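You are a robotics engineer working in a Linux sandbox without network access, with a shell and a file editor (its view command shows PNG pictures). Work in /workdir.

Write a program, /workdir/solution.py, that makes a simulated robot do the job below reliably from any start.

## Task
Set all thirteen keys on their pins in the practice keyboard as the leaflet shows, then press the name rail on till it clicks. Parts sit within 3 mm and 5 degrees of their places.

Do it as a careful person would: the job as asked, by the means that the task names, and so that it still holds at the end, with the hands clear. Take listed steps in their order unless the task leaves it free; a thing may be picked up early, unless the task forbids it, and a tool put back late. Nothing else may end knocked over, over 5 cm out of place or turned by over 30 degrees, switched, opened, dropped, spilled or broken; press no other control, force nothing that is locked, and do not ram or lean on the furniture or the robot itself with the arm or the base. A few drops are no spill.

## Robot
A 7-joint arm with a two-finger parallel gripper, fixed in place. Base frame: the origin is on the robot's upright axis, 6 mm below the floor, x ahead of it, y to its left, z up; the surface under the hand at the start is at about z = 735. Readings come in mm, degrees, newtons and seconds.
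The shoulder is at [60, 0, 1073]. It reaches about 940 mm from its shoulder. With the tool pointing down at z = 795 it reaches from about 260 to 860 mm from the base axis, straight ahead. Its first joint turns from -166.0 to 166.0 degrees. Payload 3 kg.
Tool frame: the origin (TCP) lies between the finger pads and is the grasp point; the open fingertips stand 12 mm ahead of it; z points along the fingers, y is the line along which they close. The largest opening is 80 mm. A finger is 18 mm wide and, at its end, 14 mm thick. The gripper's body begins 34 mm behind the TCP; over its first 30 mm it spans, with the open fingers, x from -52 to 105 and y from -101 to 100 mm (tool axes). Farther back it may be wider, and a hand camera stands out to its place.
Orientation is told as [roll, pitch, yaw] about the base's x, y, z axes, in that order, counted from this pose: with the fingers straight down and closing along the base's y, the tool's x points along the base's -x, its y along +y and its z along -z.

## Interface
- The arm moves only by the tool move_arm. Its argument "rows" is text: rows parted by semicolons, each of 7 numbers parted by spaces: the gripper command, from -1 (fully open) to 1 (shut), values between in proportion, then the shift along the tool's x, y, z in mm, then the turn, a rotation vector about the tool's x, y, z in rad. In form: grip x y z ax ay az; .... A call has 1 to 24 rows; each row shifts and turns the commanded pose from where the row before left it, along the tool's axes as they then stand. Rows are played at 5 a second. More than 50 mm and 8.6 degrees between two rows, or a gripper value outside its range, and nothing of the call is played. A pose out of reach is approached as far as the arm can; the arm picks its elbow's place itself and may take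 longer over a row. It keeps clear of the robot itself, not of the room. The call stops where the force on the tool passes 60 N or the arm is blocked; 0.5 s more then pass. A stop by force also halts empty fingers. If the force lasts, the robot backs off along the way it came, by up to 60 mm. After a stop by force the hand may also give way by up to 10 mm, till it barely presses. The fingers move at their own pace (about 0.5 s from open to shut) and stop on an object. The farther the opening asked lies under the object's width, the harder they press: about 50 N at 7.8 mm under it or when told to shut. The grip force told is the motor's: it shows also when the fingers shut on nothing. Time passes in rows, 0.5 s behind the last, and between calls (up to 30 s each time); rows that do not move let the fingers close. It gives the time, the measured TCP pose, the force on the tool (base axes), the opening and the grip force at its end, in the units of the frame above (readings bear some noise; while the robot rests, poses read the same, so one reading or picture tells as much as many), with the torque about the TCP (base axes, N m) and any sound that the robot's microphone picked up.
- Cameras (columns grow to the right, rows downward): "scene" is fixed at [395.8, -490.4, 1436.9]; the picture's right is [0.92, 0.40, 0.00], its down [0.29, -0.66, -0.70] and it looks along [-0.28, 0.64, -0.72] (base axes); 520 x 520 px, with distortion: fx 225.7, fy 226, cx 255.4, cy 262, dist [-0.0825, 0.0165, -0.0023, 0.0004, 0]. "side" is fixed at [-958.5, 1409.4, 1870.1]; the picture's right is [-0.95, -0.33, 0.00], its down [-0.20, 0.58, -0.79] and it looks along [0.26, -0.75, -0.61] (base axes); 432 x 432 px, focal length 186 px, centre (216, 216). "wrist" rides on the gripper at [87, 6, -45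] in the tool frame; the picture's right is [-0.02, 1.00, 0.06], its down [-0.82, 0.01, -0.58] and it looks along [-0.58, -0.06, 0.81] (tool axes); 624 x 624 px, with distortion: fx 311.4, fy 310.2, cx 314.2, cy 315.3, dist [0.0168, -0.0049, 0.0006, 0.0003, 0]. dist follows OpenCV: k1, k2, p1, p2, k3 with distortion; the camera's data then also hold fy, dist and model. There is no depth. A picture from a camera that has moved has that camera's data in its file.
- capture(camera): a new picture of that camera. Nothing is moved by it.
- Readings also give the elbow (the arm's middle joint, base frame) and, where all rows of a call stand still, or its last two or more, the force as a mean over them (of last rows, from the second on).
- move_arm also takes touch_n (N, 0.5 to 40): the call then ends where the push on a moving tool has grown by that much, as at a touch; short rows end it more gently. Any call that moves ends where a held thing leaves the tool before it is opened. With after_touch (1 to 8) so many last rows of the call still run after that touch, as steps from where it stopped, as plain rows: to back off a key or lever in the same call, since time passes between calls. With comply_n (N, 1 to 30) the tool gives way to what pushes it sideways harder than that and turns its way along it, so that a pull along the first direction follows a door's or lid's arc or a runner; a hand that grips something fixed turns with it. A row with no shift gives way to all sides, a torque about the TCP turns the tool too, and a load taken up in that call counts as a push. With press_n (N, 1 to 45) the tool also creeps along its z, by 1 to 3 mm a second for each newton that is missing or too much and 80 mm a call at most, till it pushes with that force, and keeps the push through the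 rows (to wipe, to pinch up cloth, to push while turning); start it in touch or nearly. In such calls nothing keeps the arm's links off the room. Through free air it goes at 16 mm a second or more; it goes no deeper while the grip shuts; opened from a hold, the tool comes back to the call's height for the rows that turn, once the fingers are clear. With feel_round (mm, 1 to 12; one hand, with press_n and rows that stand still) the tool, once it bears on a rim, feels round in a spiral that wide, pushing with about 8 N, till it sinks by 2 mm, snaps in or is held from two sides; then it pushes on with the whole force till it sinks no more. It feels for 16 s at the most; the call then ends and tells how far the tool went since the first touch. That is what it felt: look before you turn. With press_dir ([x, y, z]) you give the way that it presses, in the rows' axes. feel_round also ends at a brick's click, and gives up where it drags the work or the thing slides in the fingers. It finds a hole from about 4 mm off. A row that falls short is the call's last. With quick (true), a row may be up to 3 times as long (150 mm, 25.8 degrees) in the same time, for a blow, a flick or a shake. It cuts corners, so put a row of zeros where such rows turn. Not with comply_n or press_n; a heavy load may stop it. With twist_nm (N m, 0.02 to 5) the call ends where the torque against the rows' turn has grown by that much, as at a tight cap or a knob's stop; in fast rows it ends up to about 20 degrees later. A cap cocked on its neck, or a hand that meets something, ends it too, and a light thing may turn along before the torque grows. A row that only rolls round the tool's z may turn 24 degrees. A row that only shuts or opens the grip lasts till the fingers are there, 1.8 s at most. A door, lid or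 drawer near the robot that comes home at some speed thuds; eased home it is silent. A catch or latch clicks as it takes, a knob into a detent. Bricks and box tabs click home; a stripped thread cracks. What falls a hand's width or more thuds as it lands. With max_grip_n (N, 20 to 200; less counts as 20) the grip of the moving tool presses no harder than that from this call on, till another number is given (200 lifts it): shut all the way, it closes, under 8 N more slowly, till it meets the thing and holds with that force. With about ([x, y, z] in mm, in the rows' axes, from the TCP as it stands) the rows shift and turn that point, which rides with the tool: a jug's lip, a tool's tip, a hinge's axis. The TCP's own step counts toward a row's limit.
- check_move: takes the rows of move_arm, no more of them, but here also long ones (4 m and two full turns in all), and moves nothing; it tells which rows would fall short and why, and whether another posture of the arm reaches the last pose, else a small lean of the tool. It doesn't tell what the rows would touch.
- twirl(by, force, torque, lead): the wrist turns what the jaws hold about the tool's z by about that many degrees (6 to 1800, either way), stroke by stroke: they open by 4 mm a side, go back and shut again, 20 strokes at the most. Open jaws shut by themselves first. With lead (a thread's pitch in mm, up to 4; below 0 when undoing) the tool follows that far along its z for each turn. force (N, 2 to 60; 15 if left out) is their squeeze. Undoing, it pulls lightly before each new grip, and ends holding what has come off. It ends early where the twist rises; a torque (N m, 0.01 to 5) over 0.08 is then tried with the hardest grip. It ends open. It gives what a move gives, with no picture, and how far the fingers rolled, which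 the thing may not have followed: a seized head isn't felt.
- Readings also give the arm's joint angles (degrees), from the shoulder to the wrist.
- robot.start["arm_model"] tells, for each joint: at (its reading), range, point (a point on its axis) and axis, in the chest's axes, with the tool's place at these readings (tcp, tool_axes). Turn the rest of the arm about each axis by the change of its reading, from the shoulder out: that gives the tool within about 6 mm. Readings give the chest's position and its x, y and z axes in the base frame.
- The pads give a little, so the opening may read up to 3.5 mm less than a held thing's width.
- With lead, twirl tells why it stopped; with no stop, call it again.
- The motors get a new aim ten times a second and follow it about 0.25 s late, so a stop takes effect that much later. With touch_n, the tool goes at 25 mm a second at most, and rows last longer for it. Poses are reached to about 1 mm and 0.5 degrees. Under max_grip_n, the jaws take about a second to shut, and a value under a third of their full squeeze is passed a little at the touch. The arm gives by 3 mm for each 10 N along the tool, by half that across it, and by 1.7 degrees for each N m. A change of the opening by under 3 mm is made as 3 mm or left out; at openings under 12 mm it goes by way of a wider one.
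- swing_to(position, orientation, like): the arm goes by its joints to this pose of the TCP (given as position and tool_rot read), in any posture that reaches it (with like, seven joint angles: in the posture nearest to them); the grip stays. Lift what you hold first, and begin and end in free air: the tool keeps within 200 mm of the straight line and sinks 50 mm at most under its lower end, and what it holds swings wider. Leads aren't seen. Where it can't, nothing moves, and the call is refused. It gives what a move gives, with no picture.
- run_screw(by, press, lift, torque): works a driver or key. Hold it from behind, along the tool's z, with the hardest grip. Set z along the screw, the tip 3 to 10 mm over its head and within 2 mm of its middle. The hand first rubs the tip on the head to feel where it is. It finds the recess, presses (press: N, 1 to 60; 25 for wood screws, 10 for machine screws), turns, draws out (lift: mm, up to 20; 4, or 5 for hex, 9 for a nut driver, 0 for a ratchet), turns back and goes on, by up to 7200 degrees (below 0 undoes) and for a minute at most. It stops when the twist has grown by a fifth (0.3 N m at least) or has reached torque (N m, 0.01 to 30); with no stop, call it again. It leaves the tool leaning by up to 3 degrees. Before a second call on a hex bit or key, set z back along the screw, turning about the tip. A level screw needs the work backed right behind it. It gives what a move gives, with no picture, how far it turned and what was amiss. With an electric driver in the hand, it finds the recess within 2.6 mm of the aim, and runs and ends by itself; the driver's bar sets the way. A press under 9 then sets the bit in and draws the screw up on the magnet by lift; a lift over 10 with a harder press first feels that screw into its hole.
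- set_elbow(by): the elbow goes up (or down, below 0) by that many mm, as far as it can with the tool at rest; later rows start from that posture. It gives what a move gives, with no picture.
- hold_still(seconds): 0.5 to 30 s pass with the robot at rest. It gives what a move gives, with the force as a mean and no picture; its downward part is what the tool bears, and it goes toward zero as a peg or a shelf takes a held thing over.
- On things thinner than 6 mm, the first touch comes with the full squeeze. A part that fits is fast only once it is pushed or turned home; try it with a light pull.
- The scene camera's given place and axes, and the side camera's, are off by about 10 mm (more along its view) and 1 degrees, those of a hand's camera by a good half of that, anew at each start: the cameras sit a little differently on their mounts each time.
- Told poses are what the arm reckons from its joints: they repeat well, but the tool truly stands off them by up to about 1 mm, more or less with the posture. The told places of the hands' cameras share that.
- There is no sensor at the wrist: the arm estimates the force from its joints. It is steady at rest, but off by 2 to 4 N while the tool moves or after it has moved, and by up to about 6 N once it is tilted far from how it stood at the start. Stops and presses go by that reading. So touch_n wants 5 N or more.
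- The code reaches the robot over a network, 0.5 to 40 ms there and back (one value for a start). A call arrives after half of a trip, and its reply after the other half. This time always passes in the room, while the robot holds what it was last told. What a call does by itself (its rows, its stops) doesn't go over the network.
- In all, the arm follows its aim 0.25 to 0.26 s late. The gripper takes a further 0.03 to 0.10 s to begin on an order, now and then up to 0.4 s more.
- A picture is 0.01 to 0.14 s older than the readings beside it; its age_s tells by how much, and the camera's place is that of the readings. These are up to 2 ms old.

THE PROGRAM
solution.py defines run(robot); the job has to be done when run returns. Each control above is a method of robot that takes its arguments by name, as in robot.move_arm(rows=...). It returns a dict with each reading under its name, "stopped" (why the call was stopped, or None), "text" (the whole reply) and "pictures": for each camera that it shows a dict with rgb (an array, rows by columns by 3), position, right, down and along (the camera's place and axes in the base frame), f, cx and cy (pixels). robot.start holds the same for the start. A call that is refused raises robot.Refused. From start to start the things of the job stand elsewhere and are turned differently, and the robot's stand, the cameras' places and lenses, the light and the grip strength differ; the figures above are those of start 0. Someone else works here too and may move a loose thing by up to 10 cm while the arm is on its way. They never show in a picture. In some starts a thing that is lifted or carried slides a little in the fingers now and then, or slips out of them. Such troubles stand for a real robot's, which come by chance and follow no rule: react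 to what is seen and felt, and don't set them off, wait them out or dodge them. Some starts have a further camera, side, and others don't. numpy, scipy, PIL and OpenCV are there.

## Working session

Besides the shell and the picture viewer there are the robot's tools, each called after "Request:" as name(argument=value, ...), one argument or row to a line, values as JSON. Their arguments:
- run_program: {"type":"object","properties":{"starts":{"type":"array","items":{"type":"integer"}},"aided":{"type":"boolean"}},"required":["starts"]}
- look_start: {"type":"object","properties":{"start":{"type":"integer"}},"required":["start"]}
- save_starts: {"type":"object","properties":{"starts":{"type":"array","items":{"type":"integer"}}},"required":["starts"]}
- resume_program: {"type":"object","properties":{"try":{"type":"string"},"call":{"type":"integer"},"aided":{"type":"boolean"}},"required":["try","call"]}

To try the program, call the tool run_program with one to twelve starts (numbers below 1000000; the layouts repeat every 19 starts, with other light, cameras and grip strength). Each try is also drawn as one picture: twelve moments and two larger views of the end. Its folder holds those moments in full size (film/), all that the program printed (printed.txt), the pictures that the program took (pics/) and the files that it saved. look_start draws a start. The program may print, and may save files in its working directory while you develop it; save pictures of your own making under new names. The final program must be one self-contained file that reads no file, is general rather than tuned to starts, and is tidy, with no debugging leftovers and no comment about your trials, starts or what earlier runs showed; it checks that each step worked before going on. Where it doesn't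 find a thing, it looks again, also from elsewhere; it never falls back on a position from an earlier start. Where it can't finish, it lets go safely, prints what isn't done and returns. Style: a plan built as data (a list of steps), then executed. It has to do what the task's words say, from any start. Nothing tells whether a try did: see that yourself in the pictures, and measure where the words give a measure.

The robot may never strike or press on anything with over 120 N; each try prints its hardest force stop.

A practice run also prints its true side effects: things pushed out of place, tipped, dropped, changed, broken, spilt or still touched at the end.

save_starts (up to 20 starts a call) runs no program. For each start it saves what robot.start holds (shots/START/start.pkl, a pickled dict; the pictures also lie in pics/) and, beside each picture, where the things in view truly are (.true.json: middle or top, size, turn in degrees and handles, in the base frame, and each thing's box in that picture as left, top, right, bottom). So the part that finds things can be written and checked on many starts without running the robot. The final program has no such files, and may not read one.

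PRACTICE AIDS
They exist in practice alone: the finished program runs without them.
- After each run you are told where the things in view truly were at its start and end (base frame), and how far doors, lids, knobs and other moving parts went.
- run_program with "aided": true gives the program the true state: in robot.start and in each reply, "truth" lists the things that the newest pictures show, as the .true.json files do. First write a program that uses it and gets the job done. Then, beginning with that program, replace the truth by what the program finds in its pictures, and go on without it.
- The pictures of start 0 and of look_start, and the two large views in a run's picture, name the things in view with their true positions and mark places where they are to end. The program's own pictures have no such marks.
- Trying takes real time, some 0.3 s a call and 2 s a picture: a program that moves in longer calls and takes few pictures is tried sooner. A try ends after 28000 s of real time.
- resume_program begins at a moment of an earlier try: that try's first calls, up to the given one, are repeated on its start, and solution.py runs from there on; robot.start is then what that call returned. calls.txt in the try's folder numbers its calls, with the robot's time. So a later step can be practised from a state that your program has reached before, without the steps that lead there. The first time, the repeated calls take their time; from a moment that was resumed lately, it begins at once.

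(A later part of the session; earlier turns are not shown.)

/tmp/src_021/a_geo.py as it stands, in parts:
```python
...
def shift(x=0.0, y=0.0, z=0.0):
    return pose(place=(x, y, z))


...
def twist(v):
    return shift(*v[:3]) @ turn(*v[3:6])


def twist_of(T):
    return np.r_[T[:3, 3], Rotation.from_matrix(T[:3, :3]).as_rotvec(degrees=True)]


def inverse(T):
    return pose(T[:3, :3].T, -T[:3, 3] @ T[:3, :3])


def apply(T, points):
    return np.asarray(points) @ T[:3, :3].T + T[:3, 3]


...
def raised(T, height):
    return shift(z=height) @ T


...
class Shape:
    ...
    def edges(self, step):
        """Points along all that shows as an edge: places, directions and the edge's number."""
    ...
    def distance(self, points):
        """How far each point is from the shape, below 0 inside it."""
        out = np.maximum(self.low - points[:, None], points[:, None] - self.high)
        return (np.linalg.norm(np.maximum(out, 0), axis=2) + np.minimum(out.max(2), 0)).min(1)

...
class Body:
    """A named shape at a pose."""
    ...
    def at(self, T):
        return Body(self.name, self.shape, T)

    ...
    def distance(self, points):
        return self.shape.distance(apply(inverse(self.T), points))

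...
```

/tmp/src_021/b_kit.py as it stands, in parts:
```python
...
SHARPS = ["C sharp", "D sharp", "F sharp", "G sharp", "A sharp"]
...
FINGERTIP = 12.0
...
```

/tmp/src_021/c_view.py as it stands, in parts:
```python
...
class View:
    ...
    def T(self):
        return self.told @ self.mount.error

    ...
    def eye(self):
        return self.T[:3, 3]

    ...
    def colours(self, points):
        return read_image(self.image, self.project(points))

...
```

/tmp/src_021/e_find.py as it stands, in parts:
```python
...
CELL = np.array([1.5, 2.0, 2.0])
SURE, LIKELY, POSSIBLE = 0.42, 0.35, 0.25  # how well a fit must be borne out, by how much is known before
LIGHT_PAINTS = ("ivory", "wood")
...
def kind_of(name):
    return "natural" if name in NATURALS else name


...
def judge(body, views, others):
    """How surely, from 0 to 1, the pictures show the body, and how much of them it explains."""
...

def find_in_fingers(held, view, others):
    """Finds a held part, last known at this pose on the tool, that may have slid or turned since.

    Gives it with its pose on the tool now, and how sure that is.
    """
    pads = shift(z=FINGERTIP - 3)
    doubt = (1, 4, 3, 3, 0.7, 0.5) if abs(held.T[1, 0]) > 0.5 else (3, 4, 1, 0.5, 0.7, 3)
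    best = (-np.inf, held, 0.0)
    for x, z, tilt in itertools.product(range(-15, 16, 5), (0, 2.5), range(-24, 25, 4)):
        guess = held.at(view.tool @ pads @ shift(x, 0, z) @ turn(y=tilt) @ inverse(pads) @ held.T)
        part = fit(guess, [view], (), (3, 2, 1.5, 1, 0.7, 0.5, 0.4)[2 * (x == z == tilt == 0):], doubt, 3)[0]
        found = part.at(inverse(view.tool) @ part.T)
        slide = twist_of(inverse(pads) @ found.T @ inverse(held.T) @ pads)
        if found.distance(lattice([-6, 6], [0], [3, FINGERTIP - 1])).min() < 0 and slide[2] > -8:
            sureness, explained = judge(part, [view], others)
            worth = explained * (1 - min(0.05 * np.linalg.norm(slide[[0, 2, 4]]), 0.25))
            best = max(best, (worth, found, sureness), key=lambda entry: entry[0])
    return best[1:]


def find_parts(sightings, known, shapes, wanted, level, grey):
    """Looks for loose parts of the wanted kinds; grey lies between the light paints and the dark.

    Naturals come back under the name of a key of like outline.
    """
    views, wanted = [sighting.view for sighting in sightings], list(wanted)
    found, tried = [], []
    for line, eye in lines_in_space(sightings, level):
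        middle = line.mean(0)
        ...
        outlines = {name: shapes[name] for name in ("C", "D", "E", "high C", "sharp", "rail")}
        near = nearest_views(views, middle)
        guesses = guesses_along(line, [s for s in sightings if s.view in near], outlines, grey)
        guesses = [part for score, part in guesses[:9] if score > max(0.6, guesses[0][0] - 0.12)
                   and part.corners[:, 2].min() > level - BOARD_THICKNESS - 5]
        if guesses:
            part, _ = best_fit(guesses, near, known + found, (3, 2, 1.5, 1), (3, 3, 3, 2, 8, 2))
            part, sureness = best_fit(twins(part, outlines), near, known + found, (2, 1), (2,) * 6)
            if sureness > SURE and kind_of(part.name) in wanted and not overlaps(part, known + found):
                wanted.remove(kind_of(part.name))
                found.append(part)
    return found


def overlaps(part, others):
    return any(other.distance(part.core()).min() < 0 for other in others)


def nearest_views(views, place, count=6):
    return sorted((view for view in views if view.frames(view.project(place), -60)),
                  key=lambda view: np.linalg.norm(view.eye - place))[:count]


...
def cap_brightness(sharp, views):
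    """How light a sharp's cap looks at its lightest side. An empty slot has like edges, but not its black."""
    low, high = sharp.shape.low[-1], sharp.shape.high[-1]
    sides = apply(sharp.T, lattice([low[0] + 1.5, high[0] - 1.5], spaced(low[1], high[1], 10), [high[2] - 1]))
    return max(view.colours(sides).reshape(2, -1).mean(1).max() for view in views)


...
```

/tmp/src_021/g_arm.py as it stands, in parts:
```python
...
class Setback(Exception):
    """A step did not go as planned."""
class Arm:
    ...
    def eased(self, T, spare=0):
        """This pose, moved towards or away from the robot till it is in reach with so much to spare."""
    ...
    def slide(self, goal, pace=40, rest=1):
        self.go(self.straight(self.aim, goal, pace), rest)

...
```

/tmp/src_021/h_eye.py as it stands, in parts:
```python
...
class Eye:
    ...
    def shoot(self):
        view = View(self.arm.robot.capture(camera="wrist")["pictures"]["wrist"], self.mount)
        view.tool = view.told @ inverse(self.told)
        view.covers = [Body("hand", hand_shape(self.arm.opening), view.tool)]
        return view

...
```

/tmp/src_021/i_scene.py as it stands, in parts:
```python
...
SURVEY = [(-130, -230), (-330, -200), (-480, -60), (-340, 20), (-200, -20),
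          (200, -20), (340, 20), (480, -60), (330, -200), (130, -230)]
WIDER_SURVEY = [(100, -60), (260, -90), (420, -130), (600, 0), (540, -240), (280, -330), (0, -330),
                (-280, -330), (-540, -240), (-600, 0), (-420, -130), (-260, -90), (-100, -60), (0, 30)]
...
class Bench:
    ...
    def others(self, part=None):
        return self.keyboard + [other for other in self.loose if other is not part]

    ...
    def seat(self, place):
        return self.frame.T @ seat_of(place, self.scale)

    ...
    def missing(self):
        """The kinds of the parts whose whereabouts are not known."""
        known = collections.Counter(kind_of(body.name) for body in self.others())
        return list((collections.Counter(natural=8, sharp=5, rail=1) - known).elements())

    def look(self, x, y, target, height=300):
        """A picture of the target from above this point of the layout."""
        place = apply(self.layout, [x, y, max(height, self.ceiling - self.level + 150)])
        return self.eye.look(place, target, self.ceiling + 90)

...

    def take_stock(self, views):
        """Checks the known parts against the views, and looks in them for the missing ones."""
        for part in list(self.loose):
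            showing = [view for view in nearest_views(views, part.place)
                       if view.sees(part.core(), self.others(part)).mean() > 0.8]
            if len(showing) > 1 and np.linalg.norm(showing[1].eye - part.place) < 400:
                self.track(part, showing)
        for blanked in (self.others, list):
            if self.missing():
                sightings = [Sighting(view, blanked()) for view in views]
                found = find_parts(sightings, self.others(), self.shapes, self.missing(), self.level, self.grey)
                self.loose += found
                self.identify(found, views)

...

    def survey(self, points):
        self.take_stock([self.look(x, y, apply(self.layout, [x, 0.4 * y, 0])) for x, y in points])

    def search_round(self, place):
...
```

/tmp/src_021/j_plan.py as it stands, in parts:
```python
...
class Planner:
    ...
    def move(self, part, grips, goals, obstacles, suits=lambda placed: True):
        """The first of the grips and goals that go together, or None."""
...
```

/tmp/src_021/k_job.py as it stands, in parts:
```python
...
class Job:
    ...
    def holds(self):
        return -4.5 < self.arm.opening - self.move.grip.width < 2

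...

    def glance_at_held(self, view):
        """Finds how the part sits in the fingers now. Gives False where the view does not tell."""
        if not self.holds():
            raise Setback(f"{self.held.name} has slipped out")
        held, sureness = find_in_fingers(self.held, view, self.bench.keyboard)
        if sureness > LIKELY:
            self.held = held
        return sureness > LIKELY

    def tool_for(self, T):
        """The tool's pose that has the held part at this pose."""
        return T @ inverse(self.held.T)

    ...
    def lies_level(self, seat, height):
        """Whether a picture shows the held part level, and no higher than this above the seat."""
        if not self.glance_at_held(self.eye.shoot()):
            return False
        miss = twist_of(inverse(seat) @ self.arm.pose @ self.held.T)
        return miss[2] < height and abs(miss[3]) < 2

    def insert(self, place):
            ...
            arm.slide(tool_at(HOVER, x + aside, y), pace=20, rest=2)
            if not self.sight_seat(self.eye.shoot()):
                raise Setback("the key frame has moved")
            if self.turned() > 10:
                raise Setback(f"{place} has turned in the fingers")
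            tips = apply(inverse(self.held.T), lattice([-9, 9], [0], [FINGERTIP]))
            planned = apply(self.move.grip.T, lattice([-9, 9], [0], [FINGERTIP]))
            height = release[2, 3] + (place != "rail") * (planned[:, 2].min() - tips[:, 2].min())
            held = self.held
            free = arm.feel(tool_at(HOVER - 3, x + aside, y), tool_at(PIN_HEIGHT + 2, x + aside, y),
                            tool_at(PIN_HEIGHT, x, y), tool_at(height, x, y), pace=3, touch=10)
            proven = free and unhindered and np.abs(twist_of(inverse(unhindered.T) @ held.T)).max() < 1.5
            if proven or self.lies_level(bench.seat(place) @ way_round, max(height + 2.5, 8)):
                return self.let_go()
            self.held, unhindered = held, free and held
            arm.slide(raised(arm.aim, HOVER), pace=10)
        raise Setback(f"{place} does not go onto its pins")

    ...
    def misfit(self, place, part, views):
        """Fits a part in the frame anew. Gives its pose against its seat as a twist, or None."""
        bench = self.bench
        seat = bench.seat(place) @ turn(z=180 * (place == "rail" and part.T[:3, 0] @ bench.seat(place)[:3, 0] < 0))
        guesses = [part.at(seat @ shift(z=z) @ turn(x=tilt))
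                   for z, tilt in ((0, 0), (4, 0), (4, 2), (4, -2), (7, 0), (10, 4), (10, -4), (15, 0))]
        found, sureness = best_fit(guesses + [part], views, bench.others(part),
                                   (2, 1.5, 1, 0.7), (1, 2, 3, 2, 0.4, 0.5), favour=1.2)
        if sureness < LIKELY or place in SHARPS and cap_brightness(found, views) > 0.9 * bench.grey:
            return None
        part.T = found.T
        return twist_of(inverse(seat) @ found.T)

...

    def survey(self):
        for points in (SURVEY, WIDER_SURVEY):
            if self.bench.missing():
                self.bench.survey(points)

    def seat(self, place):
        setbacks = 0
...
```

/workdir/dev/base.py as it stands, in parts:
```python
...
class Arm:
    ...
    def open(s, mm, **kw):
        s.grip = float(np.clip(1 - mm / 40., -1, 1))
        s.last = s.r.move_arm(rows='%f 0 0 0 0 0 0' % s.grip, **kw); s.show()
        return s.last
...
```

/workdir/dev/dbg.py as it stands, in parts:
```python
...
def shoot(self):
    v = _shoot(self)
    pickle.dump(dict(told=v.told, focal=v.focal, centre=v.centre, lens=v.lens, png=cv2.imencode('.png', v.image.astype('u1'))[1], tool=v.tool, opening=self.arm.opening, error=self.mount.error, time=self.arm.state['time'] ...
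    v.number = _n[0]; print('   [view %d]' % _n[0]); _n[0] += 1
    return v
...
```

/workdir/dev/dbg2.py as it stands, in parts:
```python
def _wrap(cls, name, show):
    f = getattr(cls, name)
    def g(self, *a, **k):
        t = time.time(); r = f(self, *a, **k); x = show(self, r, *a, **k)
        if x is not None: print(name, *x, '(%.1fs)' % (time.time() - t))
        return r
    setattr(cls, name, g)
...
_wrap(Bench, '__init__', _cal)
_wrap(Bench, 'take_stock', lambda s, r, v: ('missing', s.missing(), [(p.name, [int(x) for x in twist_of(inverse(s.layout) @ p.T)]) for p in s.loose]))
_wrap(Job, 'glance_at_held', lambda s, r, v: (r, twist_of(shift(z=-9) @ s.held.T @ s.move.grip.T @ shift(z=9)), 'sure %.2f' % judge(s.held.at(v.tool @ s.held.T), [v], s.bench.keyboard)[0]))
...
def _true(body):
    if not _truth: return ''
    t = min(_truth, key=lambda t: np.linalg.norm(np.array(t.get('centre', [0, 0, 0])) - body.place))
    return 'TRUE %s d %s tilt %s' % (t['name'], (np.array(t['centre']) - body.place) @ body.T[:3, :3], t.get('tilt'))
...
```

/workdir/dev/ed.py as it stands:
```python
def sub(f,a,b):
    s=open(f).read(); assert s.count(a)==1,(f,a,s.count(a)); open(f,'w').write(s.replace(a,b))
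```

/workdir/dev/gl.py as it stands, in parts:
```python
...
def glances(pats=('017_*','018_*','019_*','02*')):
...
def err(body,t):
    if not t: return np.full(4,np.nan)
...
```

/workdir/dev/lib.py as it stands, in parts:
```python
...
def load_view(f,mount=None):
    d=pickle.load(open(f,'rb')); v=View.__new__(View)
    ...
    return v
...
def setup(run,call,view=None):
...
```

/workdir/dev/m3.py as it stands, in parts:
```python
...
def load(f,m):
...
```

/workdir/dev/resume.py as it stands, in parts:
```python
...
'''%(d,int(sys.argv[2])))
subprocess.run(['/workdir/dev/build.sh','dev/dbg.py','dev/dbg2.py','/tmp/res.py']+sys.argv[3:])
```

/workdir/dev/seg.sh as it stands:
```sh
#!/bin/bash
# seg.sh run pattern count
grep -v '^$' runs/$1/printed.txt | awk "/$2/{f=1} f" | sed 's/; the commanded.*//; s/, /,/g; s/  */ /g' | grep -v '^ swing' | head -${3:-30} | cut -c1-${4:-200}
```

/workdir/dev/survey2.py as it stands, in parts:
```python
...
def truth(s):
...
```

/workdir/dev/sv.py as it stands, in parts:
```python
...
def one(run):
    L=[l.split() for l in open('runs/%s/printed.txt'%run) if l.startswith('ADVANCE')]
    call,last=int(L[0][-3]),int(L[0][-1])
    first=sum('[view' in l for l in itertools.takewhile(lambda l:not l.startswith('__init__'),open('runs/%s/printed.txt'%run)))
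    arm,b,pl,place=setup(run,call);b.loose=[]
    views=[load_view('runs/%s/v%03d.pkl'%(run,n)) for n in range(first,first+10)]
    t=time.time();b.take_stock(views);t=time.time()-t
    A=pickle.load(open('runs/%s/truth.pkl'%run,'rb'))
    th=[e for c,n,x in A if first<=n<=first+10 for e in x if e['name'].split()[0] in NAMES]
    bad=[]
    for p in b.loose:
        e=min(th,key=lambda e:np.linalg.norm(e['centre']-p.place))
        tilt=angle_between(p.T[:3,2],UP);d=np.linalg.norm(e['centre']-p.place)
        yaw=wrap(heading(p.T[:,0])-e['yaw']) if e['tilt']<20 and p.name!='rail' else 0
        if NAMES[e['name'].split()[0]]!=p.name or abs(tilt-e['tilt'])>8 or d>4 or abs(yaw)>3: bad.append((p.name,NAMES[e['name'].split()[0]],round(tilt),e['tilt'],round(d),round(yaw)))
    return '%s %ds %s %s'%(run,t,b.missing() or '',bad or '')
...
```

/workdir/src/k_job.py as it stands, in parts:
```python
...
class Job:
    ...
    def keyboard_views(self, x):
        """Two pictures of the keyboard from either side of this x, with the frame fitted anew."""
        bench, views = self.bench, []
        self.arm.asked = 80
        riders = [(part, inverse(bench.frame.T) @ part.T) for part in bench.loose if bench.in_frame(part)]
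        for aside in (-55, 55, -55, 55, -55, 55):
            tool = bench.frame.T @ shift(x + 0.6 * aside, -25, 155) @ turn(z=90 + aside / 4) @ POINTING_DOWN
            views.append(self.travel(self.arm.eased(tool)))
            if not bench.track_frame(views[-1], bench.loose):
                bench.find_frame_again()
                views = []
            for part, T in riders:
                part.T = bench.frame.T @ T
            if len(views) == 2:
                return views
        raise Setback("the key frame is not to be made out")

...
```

```bash
cd /workdir && dev/seg.sh 021_start84 'ADVANCE C sharp call 359' 620 230 | grep -E 'PICK|ADV|take_stock' | sed 's/ w .*polar/ /; s/goal.*//' | head -24; dev/seg.sh 021_start84 'ADVANCE C sharp call 393' 40 130 | grep -E 'glance|track s|view' | tr '\n' ' '; echo; dev/seg.sh 021_start69 'ADVANCE rail call 545' 400 150 | grep -E 'PICK|ADV|take_stock|insert|inspect|track rail'| sed 's/ w .*polar/ /; s/goal.*//'
```

```text
ADVANCE C sharp call 359 view 98
PICK sharp grip [0.0,-40.0,22.3,-127.3,127.3,0.0]  [ 38. 634. 767. 181. 0. -0.] 
take_stock missing [] [('sharp',[-177,1,15,1,0,169]),('sharp',[356,-40,15,0,0,-5]),('sharp',[-132,-181,15,0,0,-110]),('rail',[364,-197,10,65,70,-66]),('sharp',[-326,29,15,0,0,-5]),('sharp',[165,303,38,-69,-151,40])] (15.2s)
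ADVANCE C sharp call 393 view 105
PICK sharp grip [0.0,-40.0,22.3,-127.3,127.3,0.0]  [ 71. 722. 766. 147. 0. 0.] 
take_stock missing [] [('sharp',[356,-40,15,0,0,-5]),('sharp',[-132,-181,15,0,0,-110]),('rail',[364,-197,10,65,70,-66]),('sharp',[-325,30,15,0,0,-5]),('sharp',[165,303,38,-69,-151,40]),('sharp',[-177,2,15,0,0,169])] (0.7s)
ADVANCE C sharp call 449 view 118
PICK sharp grip [0.0,-40.0,22.3,-127.3,127.3,0.0]  [ 24. 597. 766. 19. -0. 0.] 
take_stock missing ['sharp','sharp','sharp'] [('rail',[364,-197,9,71,-66,72]),('sharp',[356,-41,15,0,0,-5]),('sharp',[152,-41,104,-129,0,124])] (29.1s)
take_stock missing [] [('rail',[364,-197,9,71,-67,72]),('sharp',[355,-41,16,0,-1,-6]),('sharp',[-177,2,15,0,0,169]),('sharp',[-132,-181,16,0,0,-110]),('sharp',[-325,29,15,0,0,-5]),('sharp',[48,27,33,0,174,0])] (31.1s)
ADVANCE C sharp call 537 view 141
take_stock missing [] [('rail',[364,-197,10,71,-66,72]),('sharp',[356,-41,15,0,0,-5]),('sharp',[-177,2,15,0,0,169]),('sharp',[-132,-181,16,0,0,-110]),('sharp',[-325,29,15,0,0,-5]),('sharp',[48,27,33,0,174,0])] (0.2s)
ADVANCE C sharp call 569 view 149
take_stock missing [] [('rail',[364,-197,10,71,-66,72]),('sharp',[356,-41,15,0,0,-5]),('sharp',[-177,2,15,0,0,169]),('sharp',[-132,-181,16,0,0,-110]),('sharp',[-325,29,15,0,0,-5]),('sharp',[48,27,33,0,174,0])] (0.2s)
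ADVANCE C sharp call 603 view 157
take_stock missing ['sharp','sharp','sharp'] [('rail',[364,-197,10,65,70,-67]),('sharp',[356,-41,15,0,0,-6]),('sharp',[181,283,9,114,-5,-126])] (21.9s)
take_stock missing [] [('rail',[364,-197,10,66,70,-66]),('sharp',[355,-41,16,0,0,-6]),('sharp',[181,283,9,114,-5,-126]),('sharp',[-132,-181,16,0,0,-110]),('sharp',[-177,2,15,0,0,169]),('sharp',[-326,29,15,0,0,-5])] (6.2s)
ADVANCE C sharp call 673 view 175
PICK sharp grip [0.0,-40.0,22.3,-127.3,127.3,0.0]  [ 24. 596. 767. 18. -0. 0.] 
take_stock missing [] [('rail',[364,-197,10,65,70,-67]),('sharp',[181,283,9,114,-5,-126]),('sharp',[-132,-181,16,0,0,-110]),('sharp',[-177,2,15,0,0,169]),('sharp',[-326,29,15,0,0,-5]),('sharp',[356,-43,15,0,0,-6])] (0.2s)
ADVANCE C sharp call 721 view 188
PICK sharp grip [0.0,-40.0,22.3,-127.3,127.3,0.0]  [ 71. 723. 766. 147. 0. 0.] 
take_stock missing [] [('rail',[364,-197,10,65,70,-67]),('sharp',[181,283,9,114,-5,-126]),('sharp',[-132,-181,15,0,0,-110]),('sharp',[-326,29,15,0,0,-5]),('sharp',[356,-43,15,0,0,-6]),('sharp',[-177,2,15,0,0,170])] (0.3s)
ADVANCE C sharp call 777 view 201
ADVANCE C sharp call 393 view 105  [view 105] track sharp True [-0.55 -0.36 0.08 0.02 0.16 0.14] sure 0.54  [view 106] track sharp True [ 0.02 0.11 -0.21 0.14 -0.01 -0.16] sure 0.56  [view 107] glance_at_held True [-0.98 0.08 1.2 -1.09 -0.49 -0.1 ] sure 0.52 (3.9s)  [view 108] glance_at_held True [ 0.06 -0.01 1.45 -1.33 -7.14 -0.13] sure 0.62 (2.8s)  [view 109] glance_at_held True [ 7.18 0.03 7.99 -0.61 -25.75 -0.29] sure 0.65 (1.6s)  [view 110] glance_at_held True [ 8.36 0.07 7.64 -0.7 -25.04 -0.17] sure 0.64 (5.5s)  [view 111] glance_at_held True [ 3.02 -0.5 9.73 -0.42 -48.46 0.31] sure 0.41 (2.5s)  [view 112] 
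ADVANCE rail call 545 view 139
PICK rail grip [0.0,-45.0,12.6,-127.3,127.3,0.0]  [ 29. 309. 771. -84. 0. 0.] 
track rail True [ 0.07 0.58 0.22 -0.07 -0.02 -0.13] sure 0.54
track rail True [ 0.05 -0.13 0.11 0.08 0.03 0.09] sure 0.55
insert rail [ -1. 0.49 7.9 0. 0.73 -179.56]
inspect rail None sure 0.10 TRUE name rail d [ 0.38 15.6 0.53] tilt 4
track rail False [0. 0. 0. 0. 0. 0.] sure 0.19
take_stock missing ['rail'] [] (76.8s)
take_stock missing ['rail'] [] (50.4s)
take_stock missing [] [('rail',[-15,43,75,-2,3,-89])] (31.4s)
ADVANCE rail call 690 view 175
PICK rail grip [0.0,45.0,12.6,127.3,127.3,-0.0]  [ 54. 508. 829. 70. 4. -1.] 
track rail True [ 0.01 0.01 0.35 -0.12 0.03 0.09] sure 0.52
track rail True [-0.38 0.24 -0.22 0.02 -0.03 -0.02] sure 0.48
insert rail [-0.85 1.1 6.64 -0.32 -0.21 0.21]
inspect rail None sure 0.10 TRUE name rail d [ -0.56 -14.16 1.59] tilt 4
track rail False [0. 0. 0. 0. 0. 0.] sure 0.21
take_stock missing [] [('rail',[-14,43,75,-2,3,-89])] (49.2s)
ADVANCE rail call 733 view 187
PICK rail grip [0.0,45.0,12.6,127.3,127.3,-0.0]  [ 54. 507. 829. 70. 4. -1.] 
track rail True [ 0.07 0.33 0.15 -0.01 -0.06 0.04] sure 0.52
track rail True [ 0.16 -0.26 -0.04 0.02 0. -0.02] sure 0.48
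insert rail [-0.23 0.43 1.83 -0.1 0.06 -0.04]
inspect rail [-1.29 0.21 1.37 -0. 0.07 -0.03] sure 0.55 TRUE name rail d [0.87 0.56 0.84] tilt 0
inspect rail [-0.84 -0.09 0.25 -0.03 -0.03 -0.05] sure 0.55 TRUE name rail d [0.83 0.87 1.21] tilt 0
```

```bash
cd /workdir && cat > dev/gt.py <<'E'
# gt.py RUN CALL...: logged glances against the truth
exec(open('/workdir/dev/gl.py').read())
run=sys.argv[1]; L=open('runs/%s/printed.txt'%run).read()
for g in glances((run,)):
    if str(g['call']) in sys.argv[2:]:
        arm,b,pl,place=setup(run,g['call']); print(g['call'])
        for n,t in zip(g['views'],g['truth']):
            l=L[L.index('[view %d]'%n):].split('\n')[1]; tw=np.array(l[l.index('[')+1:l.index(']')].split(),float)
            v=load_view('runs/%s/v%03d.pkl'%(run,n)); p=Body(g['name'],b.shapes[g['name']],v.tool@shift(z=9)@twist(tw)@shift(z=-9)@inverse(g['grip']))
            print(' v%d'%n,tw[[0,2,4]].round(1),'z %.0f'%(p.place-b.seat(place)[:3,3])[2],'err',err(p,t).round(),'unmoved err',err(p.at(v.tool@inverse(g['grip'])),t).round())
E
python3 dev/gt.py 021_start69 545 690; python3 dev/gt.py 021_start84 393 449; python3 - <<'E'
exec(open('/workdir/dev/gl.py').read())
arm,b,pl,place=setup('021_start84',393)
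for c,n,t in pickle.load(open('runs/021_start84/truth.pkl','rb')):
    if c in (360,400,800,900): print(c,[(apply(inverse(b.layout),x['centre']).round().tolist(),x['tilt']) for x in t if 'sharp' in x['name']])
E
dev/seg.sh 021_start84 'ADVANCE C sharp call 359' 20 130 | grep -B1 'left the'
```

```text
545
 v141 [-0.7  1.5 -0.1] z 74 err [ 1. -1. -0.  0.] unmoved err [ 0. -0. -1.  1.]
 v142 [13.6 -0.8 -8.1] z 38 err [  0.  12. -10. -31.] unmoved err [ 0. -0. -1.  1.]
 v143 [14.8  1.  -6.6] z 8 err [-0. 16.  2. 13.] unmoved err [ -1.   1.   8. -13.]
690
 v177 [ 0.2  0.8 -0.2] z 74 err [ 0.  1.  1. -1.] unmoved err [ 0.  1.  0. -1.]
 v178 [13.9 -1.5 -7.9] z 38 err [ -0. -12. -10. -30.] unmoved err [ 0.  1. -0.  1.]
 v179 [14.5  1.  -7.1] z 7 err [ -0. -14.   1.  13.] unmoved err [  0.   0.   8. -11.]
393
 v107 [-1.   1.2 -0.5] z 74 err [ 0. -1.  1. -1.] unmoved err [-0. -0.  0.  0.]
 v108 [ 0.1  1.4 -7.1] z 37 err [-0.  0.  0. 10.] unmoved err [-1.  1.  4. 21.]
 v109 [  7.2   8.  -25.8] z 32 err [ 0.  8. -1.  3.] unmoved err [ 0.  2. 14. 24.]
 v110 [  8.4   7.6 -25. ] z 37 err [ 1.  9. -2.  5.] unmoved err [ 0.  3. 13. 25.]
 v111 [  3.    9.7 -48.5] z 44 err [ -2.  -4. -16. -50.] unmoved err [ -1.   3.  11. -63.]
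 v112 [ -1.6   6.5 -22.6] z 29 err [-1. -0.  1. 11.] unmoved err [-1.  3. 10. 66.]
449
 v120 [-1.   2.4 -0.6] z 73 err [ 0. -1.  1. -1.] unmoved err [ 0. -0. -1.  0.]
 v121 [-0.4  2.6 -7.5] z 37 err [ 1.  0.  1. 10.] unmoved err [ 1.  2.  4. 22.]
 v122 [  9.    1.8 -24. ] z 37 err [ 0.  8. -7.  8.] unmoved err [ 0.  3. 13. 23.]
 v123 [  9.6   5.4 -24.9] z 41 err [ 0.  9. -4.  5.] unmoved err [ 0.  2. 13. 25.]
 v124 [ -0.9   5.4 -29.5] z 31 err [ 1. -2. -3. -1.] unmoved err [  1.   2.  13. -63.]
 v125 [ -2.    6.1 -28.2] z -18 err [-0. -2. -1. 15.] unmoved err [ -0.   2.  13. -62.]
360 [([-176.0, 2.0, 17.0], 0), ([218.0, -41.0, 17.0], 0), ([-325.0, 30.0, 17.0], 0), ([357.0, -41.0, 17.0], 0), ([-133.0, -181.0, 17.0], 0)]
400 [([-176.0, 2.0, 17.0], 0), ([-27.0, 20.0, 65.0], 0), ([-325.0, 30.0, 17.0], 0), ([357.0, -41.0, 17.0], 0), ([-133.0, -181.0, 17.0], 0)]
800 [([-177.0, 2.0, 17.0], 0), ([-28.0, 35.0, 65.0], 0), ([-325.0, 33.0, 107.0], 21), ([356.0, -44.0, 17.0], 0), ([-133.0, -181.0, 17.0], 0)]
900 [([-177.0, 2.0, 17.0], 2), ([-67.0, 29.0, 45.0], 0), ([-324.0, 42.0, 17.0], 0), ([356.0, -44.0, 17.0], 0), ([-133.0, -181.0, 17.0], 0)]
 . t593.0 n26 [371.6,538.1,869.2] err [4.3,-48.5,0.5,0.1,-0.0,-24.5] F [3.3,-0.8,-0.4] op 0.0 40.1 J [79,29,-20,111,14,41,-22] sto
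C sharp: the arm stopped: stopped in row 23: the held thing left the tool
```

```bash
cd /workdir && python3 - <<'E'
exec(open('dev/ed.py').read())
f='src/e_find.py'
sub(f,'''def find_in_fingers(held, view, others):
    """Finds a held part, last known at this pose on the tool, that may have slid or turned since.

    Gives it with its pose on the tool now, and how sure that is.
    """
    pads = shift(z=FINGERTIP - 3)
''','''def find_in_fingers(held, views, others):
    """Finds a held part, last known at this pose on the tool, that may have slid or turned since.

    Gives it with its pose on the tool now, and how sure that is.
    """
    pads, view = shift(z=FINGERTIP - 3), views[-1]
''')
sub(f,'''            sureness, explained = judge(part, [view], others)
''','''            sureness, explained = np.mean([judge(found.at(each.tool @ found.T), [each], others) for each in views], 0)
''')
sub(f,'''            if sureness > SURE and kind_of(part.name) in wanted and not overlaps(part, known + found):
''','''            if sureness > SURE and kind_of(part.name) in wanted and is_real(part, near, known + found, level, grey):
''')
sub(f,'''def nearest_views(''','''def is_real(part, views, others, level, grey):
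    """Whether a part can rest at this pose, rather than being made up of other things' edges."""
    places = part.shape.edges(4)[0]
    points = apply(part.T, places)
    gaps = np.min([other.distance(points) for other in others], axis=0)
    borne = places[np.minimum(gaps, points[:, 2] - level) < 3.5, 1]
    if overlaps(part, others) or gaps.min() < -3.5 or len(borne) == 0:
        return False
    if part.name == "sharp" and gaps.min() < 3.5 and np.median(cap_brightness(part, views)) > grey:
        return False
    return abs(part.T[2, 1]) > 0.99 or borne.min() < 30 and borne.max() > -30


def differ(body, other, limit):
    """Whether two poses of a body are farther apart than so many mm or degrees."""
    return np.abs(twist_of(inverse(body.T) @ other.T)).max() > limit


def nearest_views(''')
sub(f,'''"""How light a sharp's cap looks at its lightest side. An empty slot has like edges, but not its black."""''','''"""How light a sharp's cap looks in each view. An empty slot has like edges, but not its black."""''')
sub(f,"return max(view.colours(sides).reshape(2, -1).mean(1).max() for view in views)","return [view.colours(sides).reshape(2, -1).mean(1).max() for view in views]")
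k='src/k_job.py'
sub(k,"place in SHARPS and cap_brightness(found, views) > 0.9","place in SHARPS and max(cap_brightness(found, views)) > 0.9")
s=open(k).read()
a=s.index('    def glance_at_held'); b=s.index('    def tool_for')
s=s[:a]+'''    def find_held(self, views):
        if not self.holds():
            raise Setback(f"{self.held.name} has slipped out")
        return find_in_fingers(self.held, views, self.bench.keyboard)

    def glance_at_held(self, view):
        """Finds how the part sits in the fingers now. Gives False where the pictures do not tell.

        Edges behind the part can pass for its own, so a slide must also show from higher up.
        """
        held, sureness = self.find_held([view])
        if sureness < LIKELY or differ(held, self.held, 2.5):
            self.arm.slide(self.arm.eased(raised(self.arm.aim, 40)), pace=20)
            held, sureness = self.find_held([view, self.eye.shoot()])
        if sureness > LIKELY:
            self.held = held
        return sureness > LIKELY

'''+s[b:]
open(k,'w').write(s)
sub(k,'''        if not self.glance_at_held(self.eye.shoot()):
            return False
        miss = twist_of(inverse(seat) @ self.arm.pose @ self.held.T)
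        return miss[2] < height and abs(miss[3]) < 2
''','''        held, sureness = self.find_held([self.eye.shoot()])
        miss = twist_of(inverse(seat) @ self.arm.pose @ held.T)
        return sureness > LIKELY and miss[2] < height and abs(miss[3]) < 2
''')
sub(k,'''            held = self.held
            free =''','''            free =''')
sub(k,"np.abs(twist_of(inverse(unhindered.T) @ held.T)).max() < 1.5","not differ(unhindered, self.held, 1.5)")
sub(k,"max(height + 2.5, 8)","max(height + 2.5, 6)")
sub(k,"self.held, unhindered = held, free and held","unhindered = free and self.held")
open('dev/dbg2.py','a').write("_wrap(Job, 'find_held', lambda s, r, v: (len(v), twist_of(shift(z=-9) @ r[0].T @ s.move.grip.T @ shift(z=9)), 'sure %.2f' % r[1], _true(r[0].at(v[-1].tool @ r[0].T))))\n")
E
cat > /tmp/a.py <<'E'
exec(open('dev/gl.py').read())
cv2.setNumThreads(1)
_ir=is_real
def is_real(p,*a):
    r=_ir(p,*a); print('   ',p.name,twist_of(inverse(b.layout)@p.T).round(),r,'%.2f'%judge(p,a[0],a[1])[0]); return r
for call,views,afresh in ((393,range(100,105),0),(537,range(126,131),1),(537,range(131,141),1),(673,range(160,165),1)):
    arm,b,pl,place=setup('021_start84',call)
    b.loose=[p for p in b.loose if abs(p.place[2]-b.level-13)<6 and apply(inverse(b.layout),p.place)[1]<200]
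    print(call,views,b.missing()); b.take_stock([load_view('runs/021_start84/v%03d.pkl'%n) for n in views])
for run,call,n in (('021_start69',545,141),('021_start69',690,177),('020_start31',586,150)):
    g=[g for g in glances((run,)) if g['call']==call][0]; arm,b,pl,place=setup(run,call)
    held=Body(g['name'],b.shapes[g['name']],inverse(g['grip'])); vs=[load_view('runs/%s/v%03d.pkl'%(run,k)) for k in (n,n+1+(call==586))]
    for V in (vs,vs[::-1]):
        f,s=find_in_fingers(held,V,b.keyboard); print(run,twist_of(inverse(held.T)@f.T),s)
E
OMP_NUM_THREADS=1 python3 /tmp/a.py 2>&1 | tail -30
```

```text
    sharp [  10.   28.   44.    1. -107.   -1.] False 0.55
    sharp [ -0.  27.  34.  -0. 166.   0.] False 0.58
    sharp [ -44.   27.   34.    0. -168.   -0.] False 0.64
    sharp [-52.  27.  49.  -0. 108.   0.] False 0.48
    sharp [-132. -182.   16.   -0.   -0. -111.] False 0.70
    sharp [ -41.   27.   49.  -11.    6. -179.] True 0.42
537 range(126, 131) ['sharp']
    sharp [356. -41.  15.  -0.  -0.  -6.] False 0.62
    sharp [356. -41.  15.  -0.  -0.  -6.] False 0.62
    sharp [356. -41.  15.  -0.  -0.  -6.] False 0.62
    sharp [ 153.  -42.  105. -130.   -0.  124.] False 0.46
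537 range(131, 141) ['sharp']
    sharp [-178.    2.   16.    0.    0.  170.] False 0.68
    sharp [-132. -181.   16.   -1.   -0. -111.] False 0.63
    sharp [-132. -181.   16.   -0.    0. -111.] False 0.63
    sharp [-132. -181.   16.   -0.    0. -111.] False 0.63
    sharp [356. -41.  16.  -0.  -1.  -6.] False 0.64
    sharp [ 48.  27.  33.   0. 175.  -1.] False 0.64
    sharp [   0. -104.   46.  -73.  -73.  -67.] False 0.49
    sharp [-132. -181.   16.   -0.    0. -111.] False 0.63
    sharp [-178.    2.   16.    0.   -0.  170.] False 0.68
    sharp [-28.  26.  64.   0.  -0.  36.] True 0.58
673 range(160, 165) ['sharp']
    sharp [ 182.  283.   10.  114.   -5. -127.] True 0.43
021_start69 [-0.42  0.62 -1.71 -0.15  0.25  0.21] 0.5001037350775788
021_start69 [-0.38  0.74 -1.41  0.03 -0.07  0.22] 0.4981270747125481
021_start69 [ 0.46  0.42 -1.01  0.11 -0.3   0.19] 0.5028049718115886
021_start69 [ 0.44  0.24 -0.71 -0.15  0.03  0.26] 0.5086096056664484
020_start31 [ 0.49 -1.34  0.07 -1.99 -0.57  0.01] 0.45090244236829263
020_start31 [ 0.06  0.01 -0.59  0.09  1.04 -0.26] 0.5173837626546176
```

```bash
cd /workdir && cat dev/sv.py
```

```text
# offline test of the survey on aided runs
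exec(open('/workdir/dev/lib.py').read())
import multiprocessing,os
cv2.setNumThreads(1)
def one(run):
    L=[l.split() for l in open('runs/%s/printed.txt'%run) if l.startswith('ADVANCE')]
    call,last=int(L[0][-3]),int(L[0][-1])
    first=sum('[view' in l for l in itertools.takewhile(lambda l:not l.startswith('__init__'),open('runs/%s/printed.txt'%run)))
    arm,b,pl,place=setup(run,call);b.loose=[]
    views=[load_view('runs/%s/v%03d.pkl'%(run,n)) for n in range(first,first+10)]
    t=time.time();b.take_stock(views);t=time.time()-t
    A=pickle.load(open('runs/%s/truth.pkl'%run,'rb'))
    th=[e for c,n,x in A if first<=n<=first+10 for e in x if e['name'].split()[0] in NAMES]
    bad=[]
    for p in b.loose:
        e=min(th,key=lambda e:np.linalg.norm(e['centre']-p.place))
        tilt=angle_between(p.T[:3,2],UP);d=np.linalg.norm(e['centre']-p.place)
        yaw=wrap(heading(p.T[:,0])-e['yaw']) if e['tilt']<20 and p.name!='rail' else 0
        if NAMES[e['name'].split()[0]]!=p.name or abs(tilt-e['tilt'])>8 or d>4 or abs(yaw)>3: bad.append((p.name,NAMES[e['name'].split()[0]],round(tilt),e['tilt'],round(d),round(yaw)))
    return '%s %ds %s %s'%(run,t,b.missing() or '',bad or '')
if __name__=='__main__':
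    runs=sys.argv[1:] or [r for r in sorted(os.listdir('runs')) if r[:3] in('016','017','019') and os.path.exists('runs/%s/truth.pkl'%r) and r not in('017_start0','017_start4','017_start25','017_start27','016_start0')]
    with multiprocessing.Pool(2) as P:
        for r in P.imap(one,runs): print(r,flush=True)
```

```bash
cd /workdir && python3 - <<'E'
exec(open('dev/ed.py').read())
f='src/e_find.py'
sub(f,"SURE, LIKELY, POSSIBLE = 0.42, 0.35, 0.25  # how well a fit must be borne out, by how much is known before","CERTAIN, SURE, LIKELY, POSSIBLE = 0.48, 0.42, 0.35, 0.25  # how well the pictures bear out a fit")
sub(f,"def find_parts(sightings, known, shapes, wanted, level, grey):","def find_parts(sightings, known, shapes, wanted, level, grey, enough):")
sub(f,"if sureness > SURE and kind_of","if sureness > enough and kind_of")
i='src/i_scene.py'
sub(i,"def take_stock(self, views):","def take_stock(self, views, enough=CERTAIN):")
sub(i,"self.missing(), self.level, self.grey)","self.missing(), self.level, self.grey, enough)")
sub(i,'''    def survey(self, points):
        self.take_stock([self.look(x, y, apply(self.layout, [x, 0.4 * y, 0])) for x, y in points])
''','''    def survey(self):
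        """Looks over the board for missing parts, and then from farther round."""
        for points, enough in ((SURVEY, CERTAIN), (WIDER_SURVEY, SURE)):
            if self.missing():
                self.take_stock([self.look(x, y, apply(self.layout, [x, 0.4 * y, 0])) for x, y in points], enough)
''')
sub('src/k_job.py','''        for points in (SURVEY, WIDER_SURVEY):
            if self.bench.missing():
                self.bench.survey(points)
''','''        self.bench.survey()
''')
sub('dev/dbg2.py',"lambda s, r, v: ('missing'","lambda s, r, *v: ('missing'")
sub('dev/sv.py',"return '%s %ds %s %s'%(run,t,b.missing() or '',bad or '')","return '%s %ds min %.2f %s %s'%(run.replace('_start','.'),t,min(judge(p,nearest_views(views,p.place),b.others(p))[0] for p in b.loose),b.missing() or '',bad or '')")
sub('dev/sv.py',"print(r,flush=True)","print(r,end='; ',flush=True)")
sub('dev/sv.py',"('016','017','019')","('017','019','020','021')")
E
sed -i "s/r=_ir(p,\*a); print/r=_ir(p,*a); r and print/; /^for run,call,n/,\$d" /tmp/a.py; export OMP_NUM_THREADS=1; python3 /tmp/a.py; python3 dev/sv.py
```

```text
393 range(100, 105) ['sharp']
    sharp [-28.  20.  64.   0.   0.  38.] True 0.63
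537 range(126, 131) ['sharp']
537 range(131, 141) ['sharp']
    sharp [-28.  26.  64.   0.  -0.  36.] True 0.58
673 range(160, 165) ['sharp']
017.21 35s min 0.51  ; 017.24 29s min 0.47  ; 017.26 31s min 0.65  ; 017.29 35s min 0.62  ; 019.0 31s min 0.62  ; 019.25 31s min 0.58  ; 019.27 32s min 0.57  ; 019.30 30s min 0.65  ; 019.31 28s min 0.54  ; 019.32 29s min 0.58  ; 019.33 28s min 0.59  ; 019.34 30s min 0.59  ; 019.35 28s min 0.52  ; 019.37 32s min 0.65  ; 020.31 29s min 0.53  ; 020.35 28s min 0.52  ; 020.39 28s min 0.63  ; 020.40 36s min 0.61  ; 020.41 33s min 0.52  ; 020.42 37s min 0.59  ; 020.47 28s min 0.53  ; 020.55 30s min 0.56  ; 021.28 26s min 0.54  ; 021.31 28s min 0.53  ; 021.43 29s min 0.60  ; 021.44 28s min 0.50  ; 021.45 28s min 0.60  ; 021.51 26s min 0.61  ; 021.69 28s min 0.50  ; 
Still running in the background as job /tmp/bash_jobs.1000/62975e9a5f1e (pid 7790).
```

```bash
cd /workdir && python3 - <<'E'
exec(open('dev/ed.py').read())
sub('src/e_find.py',"= 0.48, 0.42,","= 0.47, 0.42,")
sub('src/i_scene.py','''        for points, enough in ((SURVEY, CERTAIN), (WIDER_SURVEY, SURE)):
            if self.missing():
                self.take_stock([self.look(x, y, apply(self.layout, [x, 0.4 * y, 0])) for x, y in points], enough)
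''','''        views = []
        for points, enough in ((SURVEY, CERTAIN), (WIDER_SURVEY, CERTAIN), ((), SURE)):
            if self.missing():
                views += [self.look(x, y, apply(self.layout, [x, 0.4 * y, 0])) for x, y in points]
                self.take_stock(views[-len(points):], enough)
''')
E
dev/build.sh dev/dbg.py dev/dbg2.py; tail -c 60 /tmp/bash_jobs.1000/62975e9a5f1e/stdout
```

```text
s min 0.60  ; 021.51 26s min 0.61  ; 021.69 28s min 0.50  ; 
```

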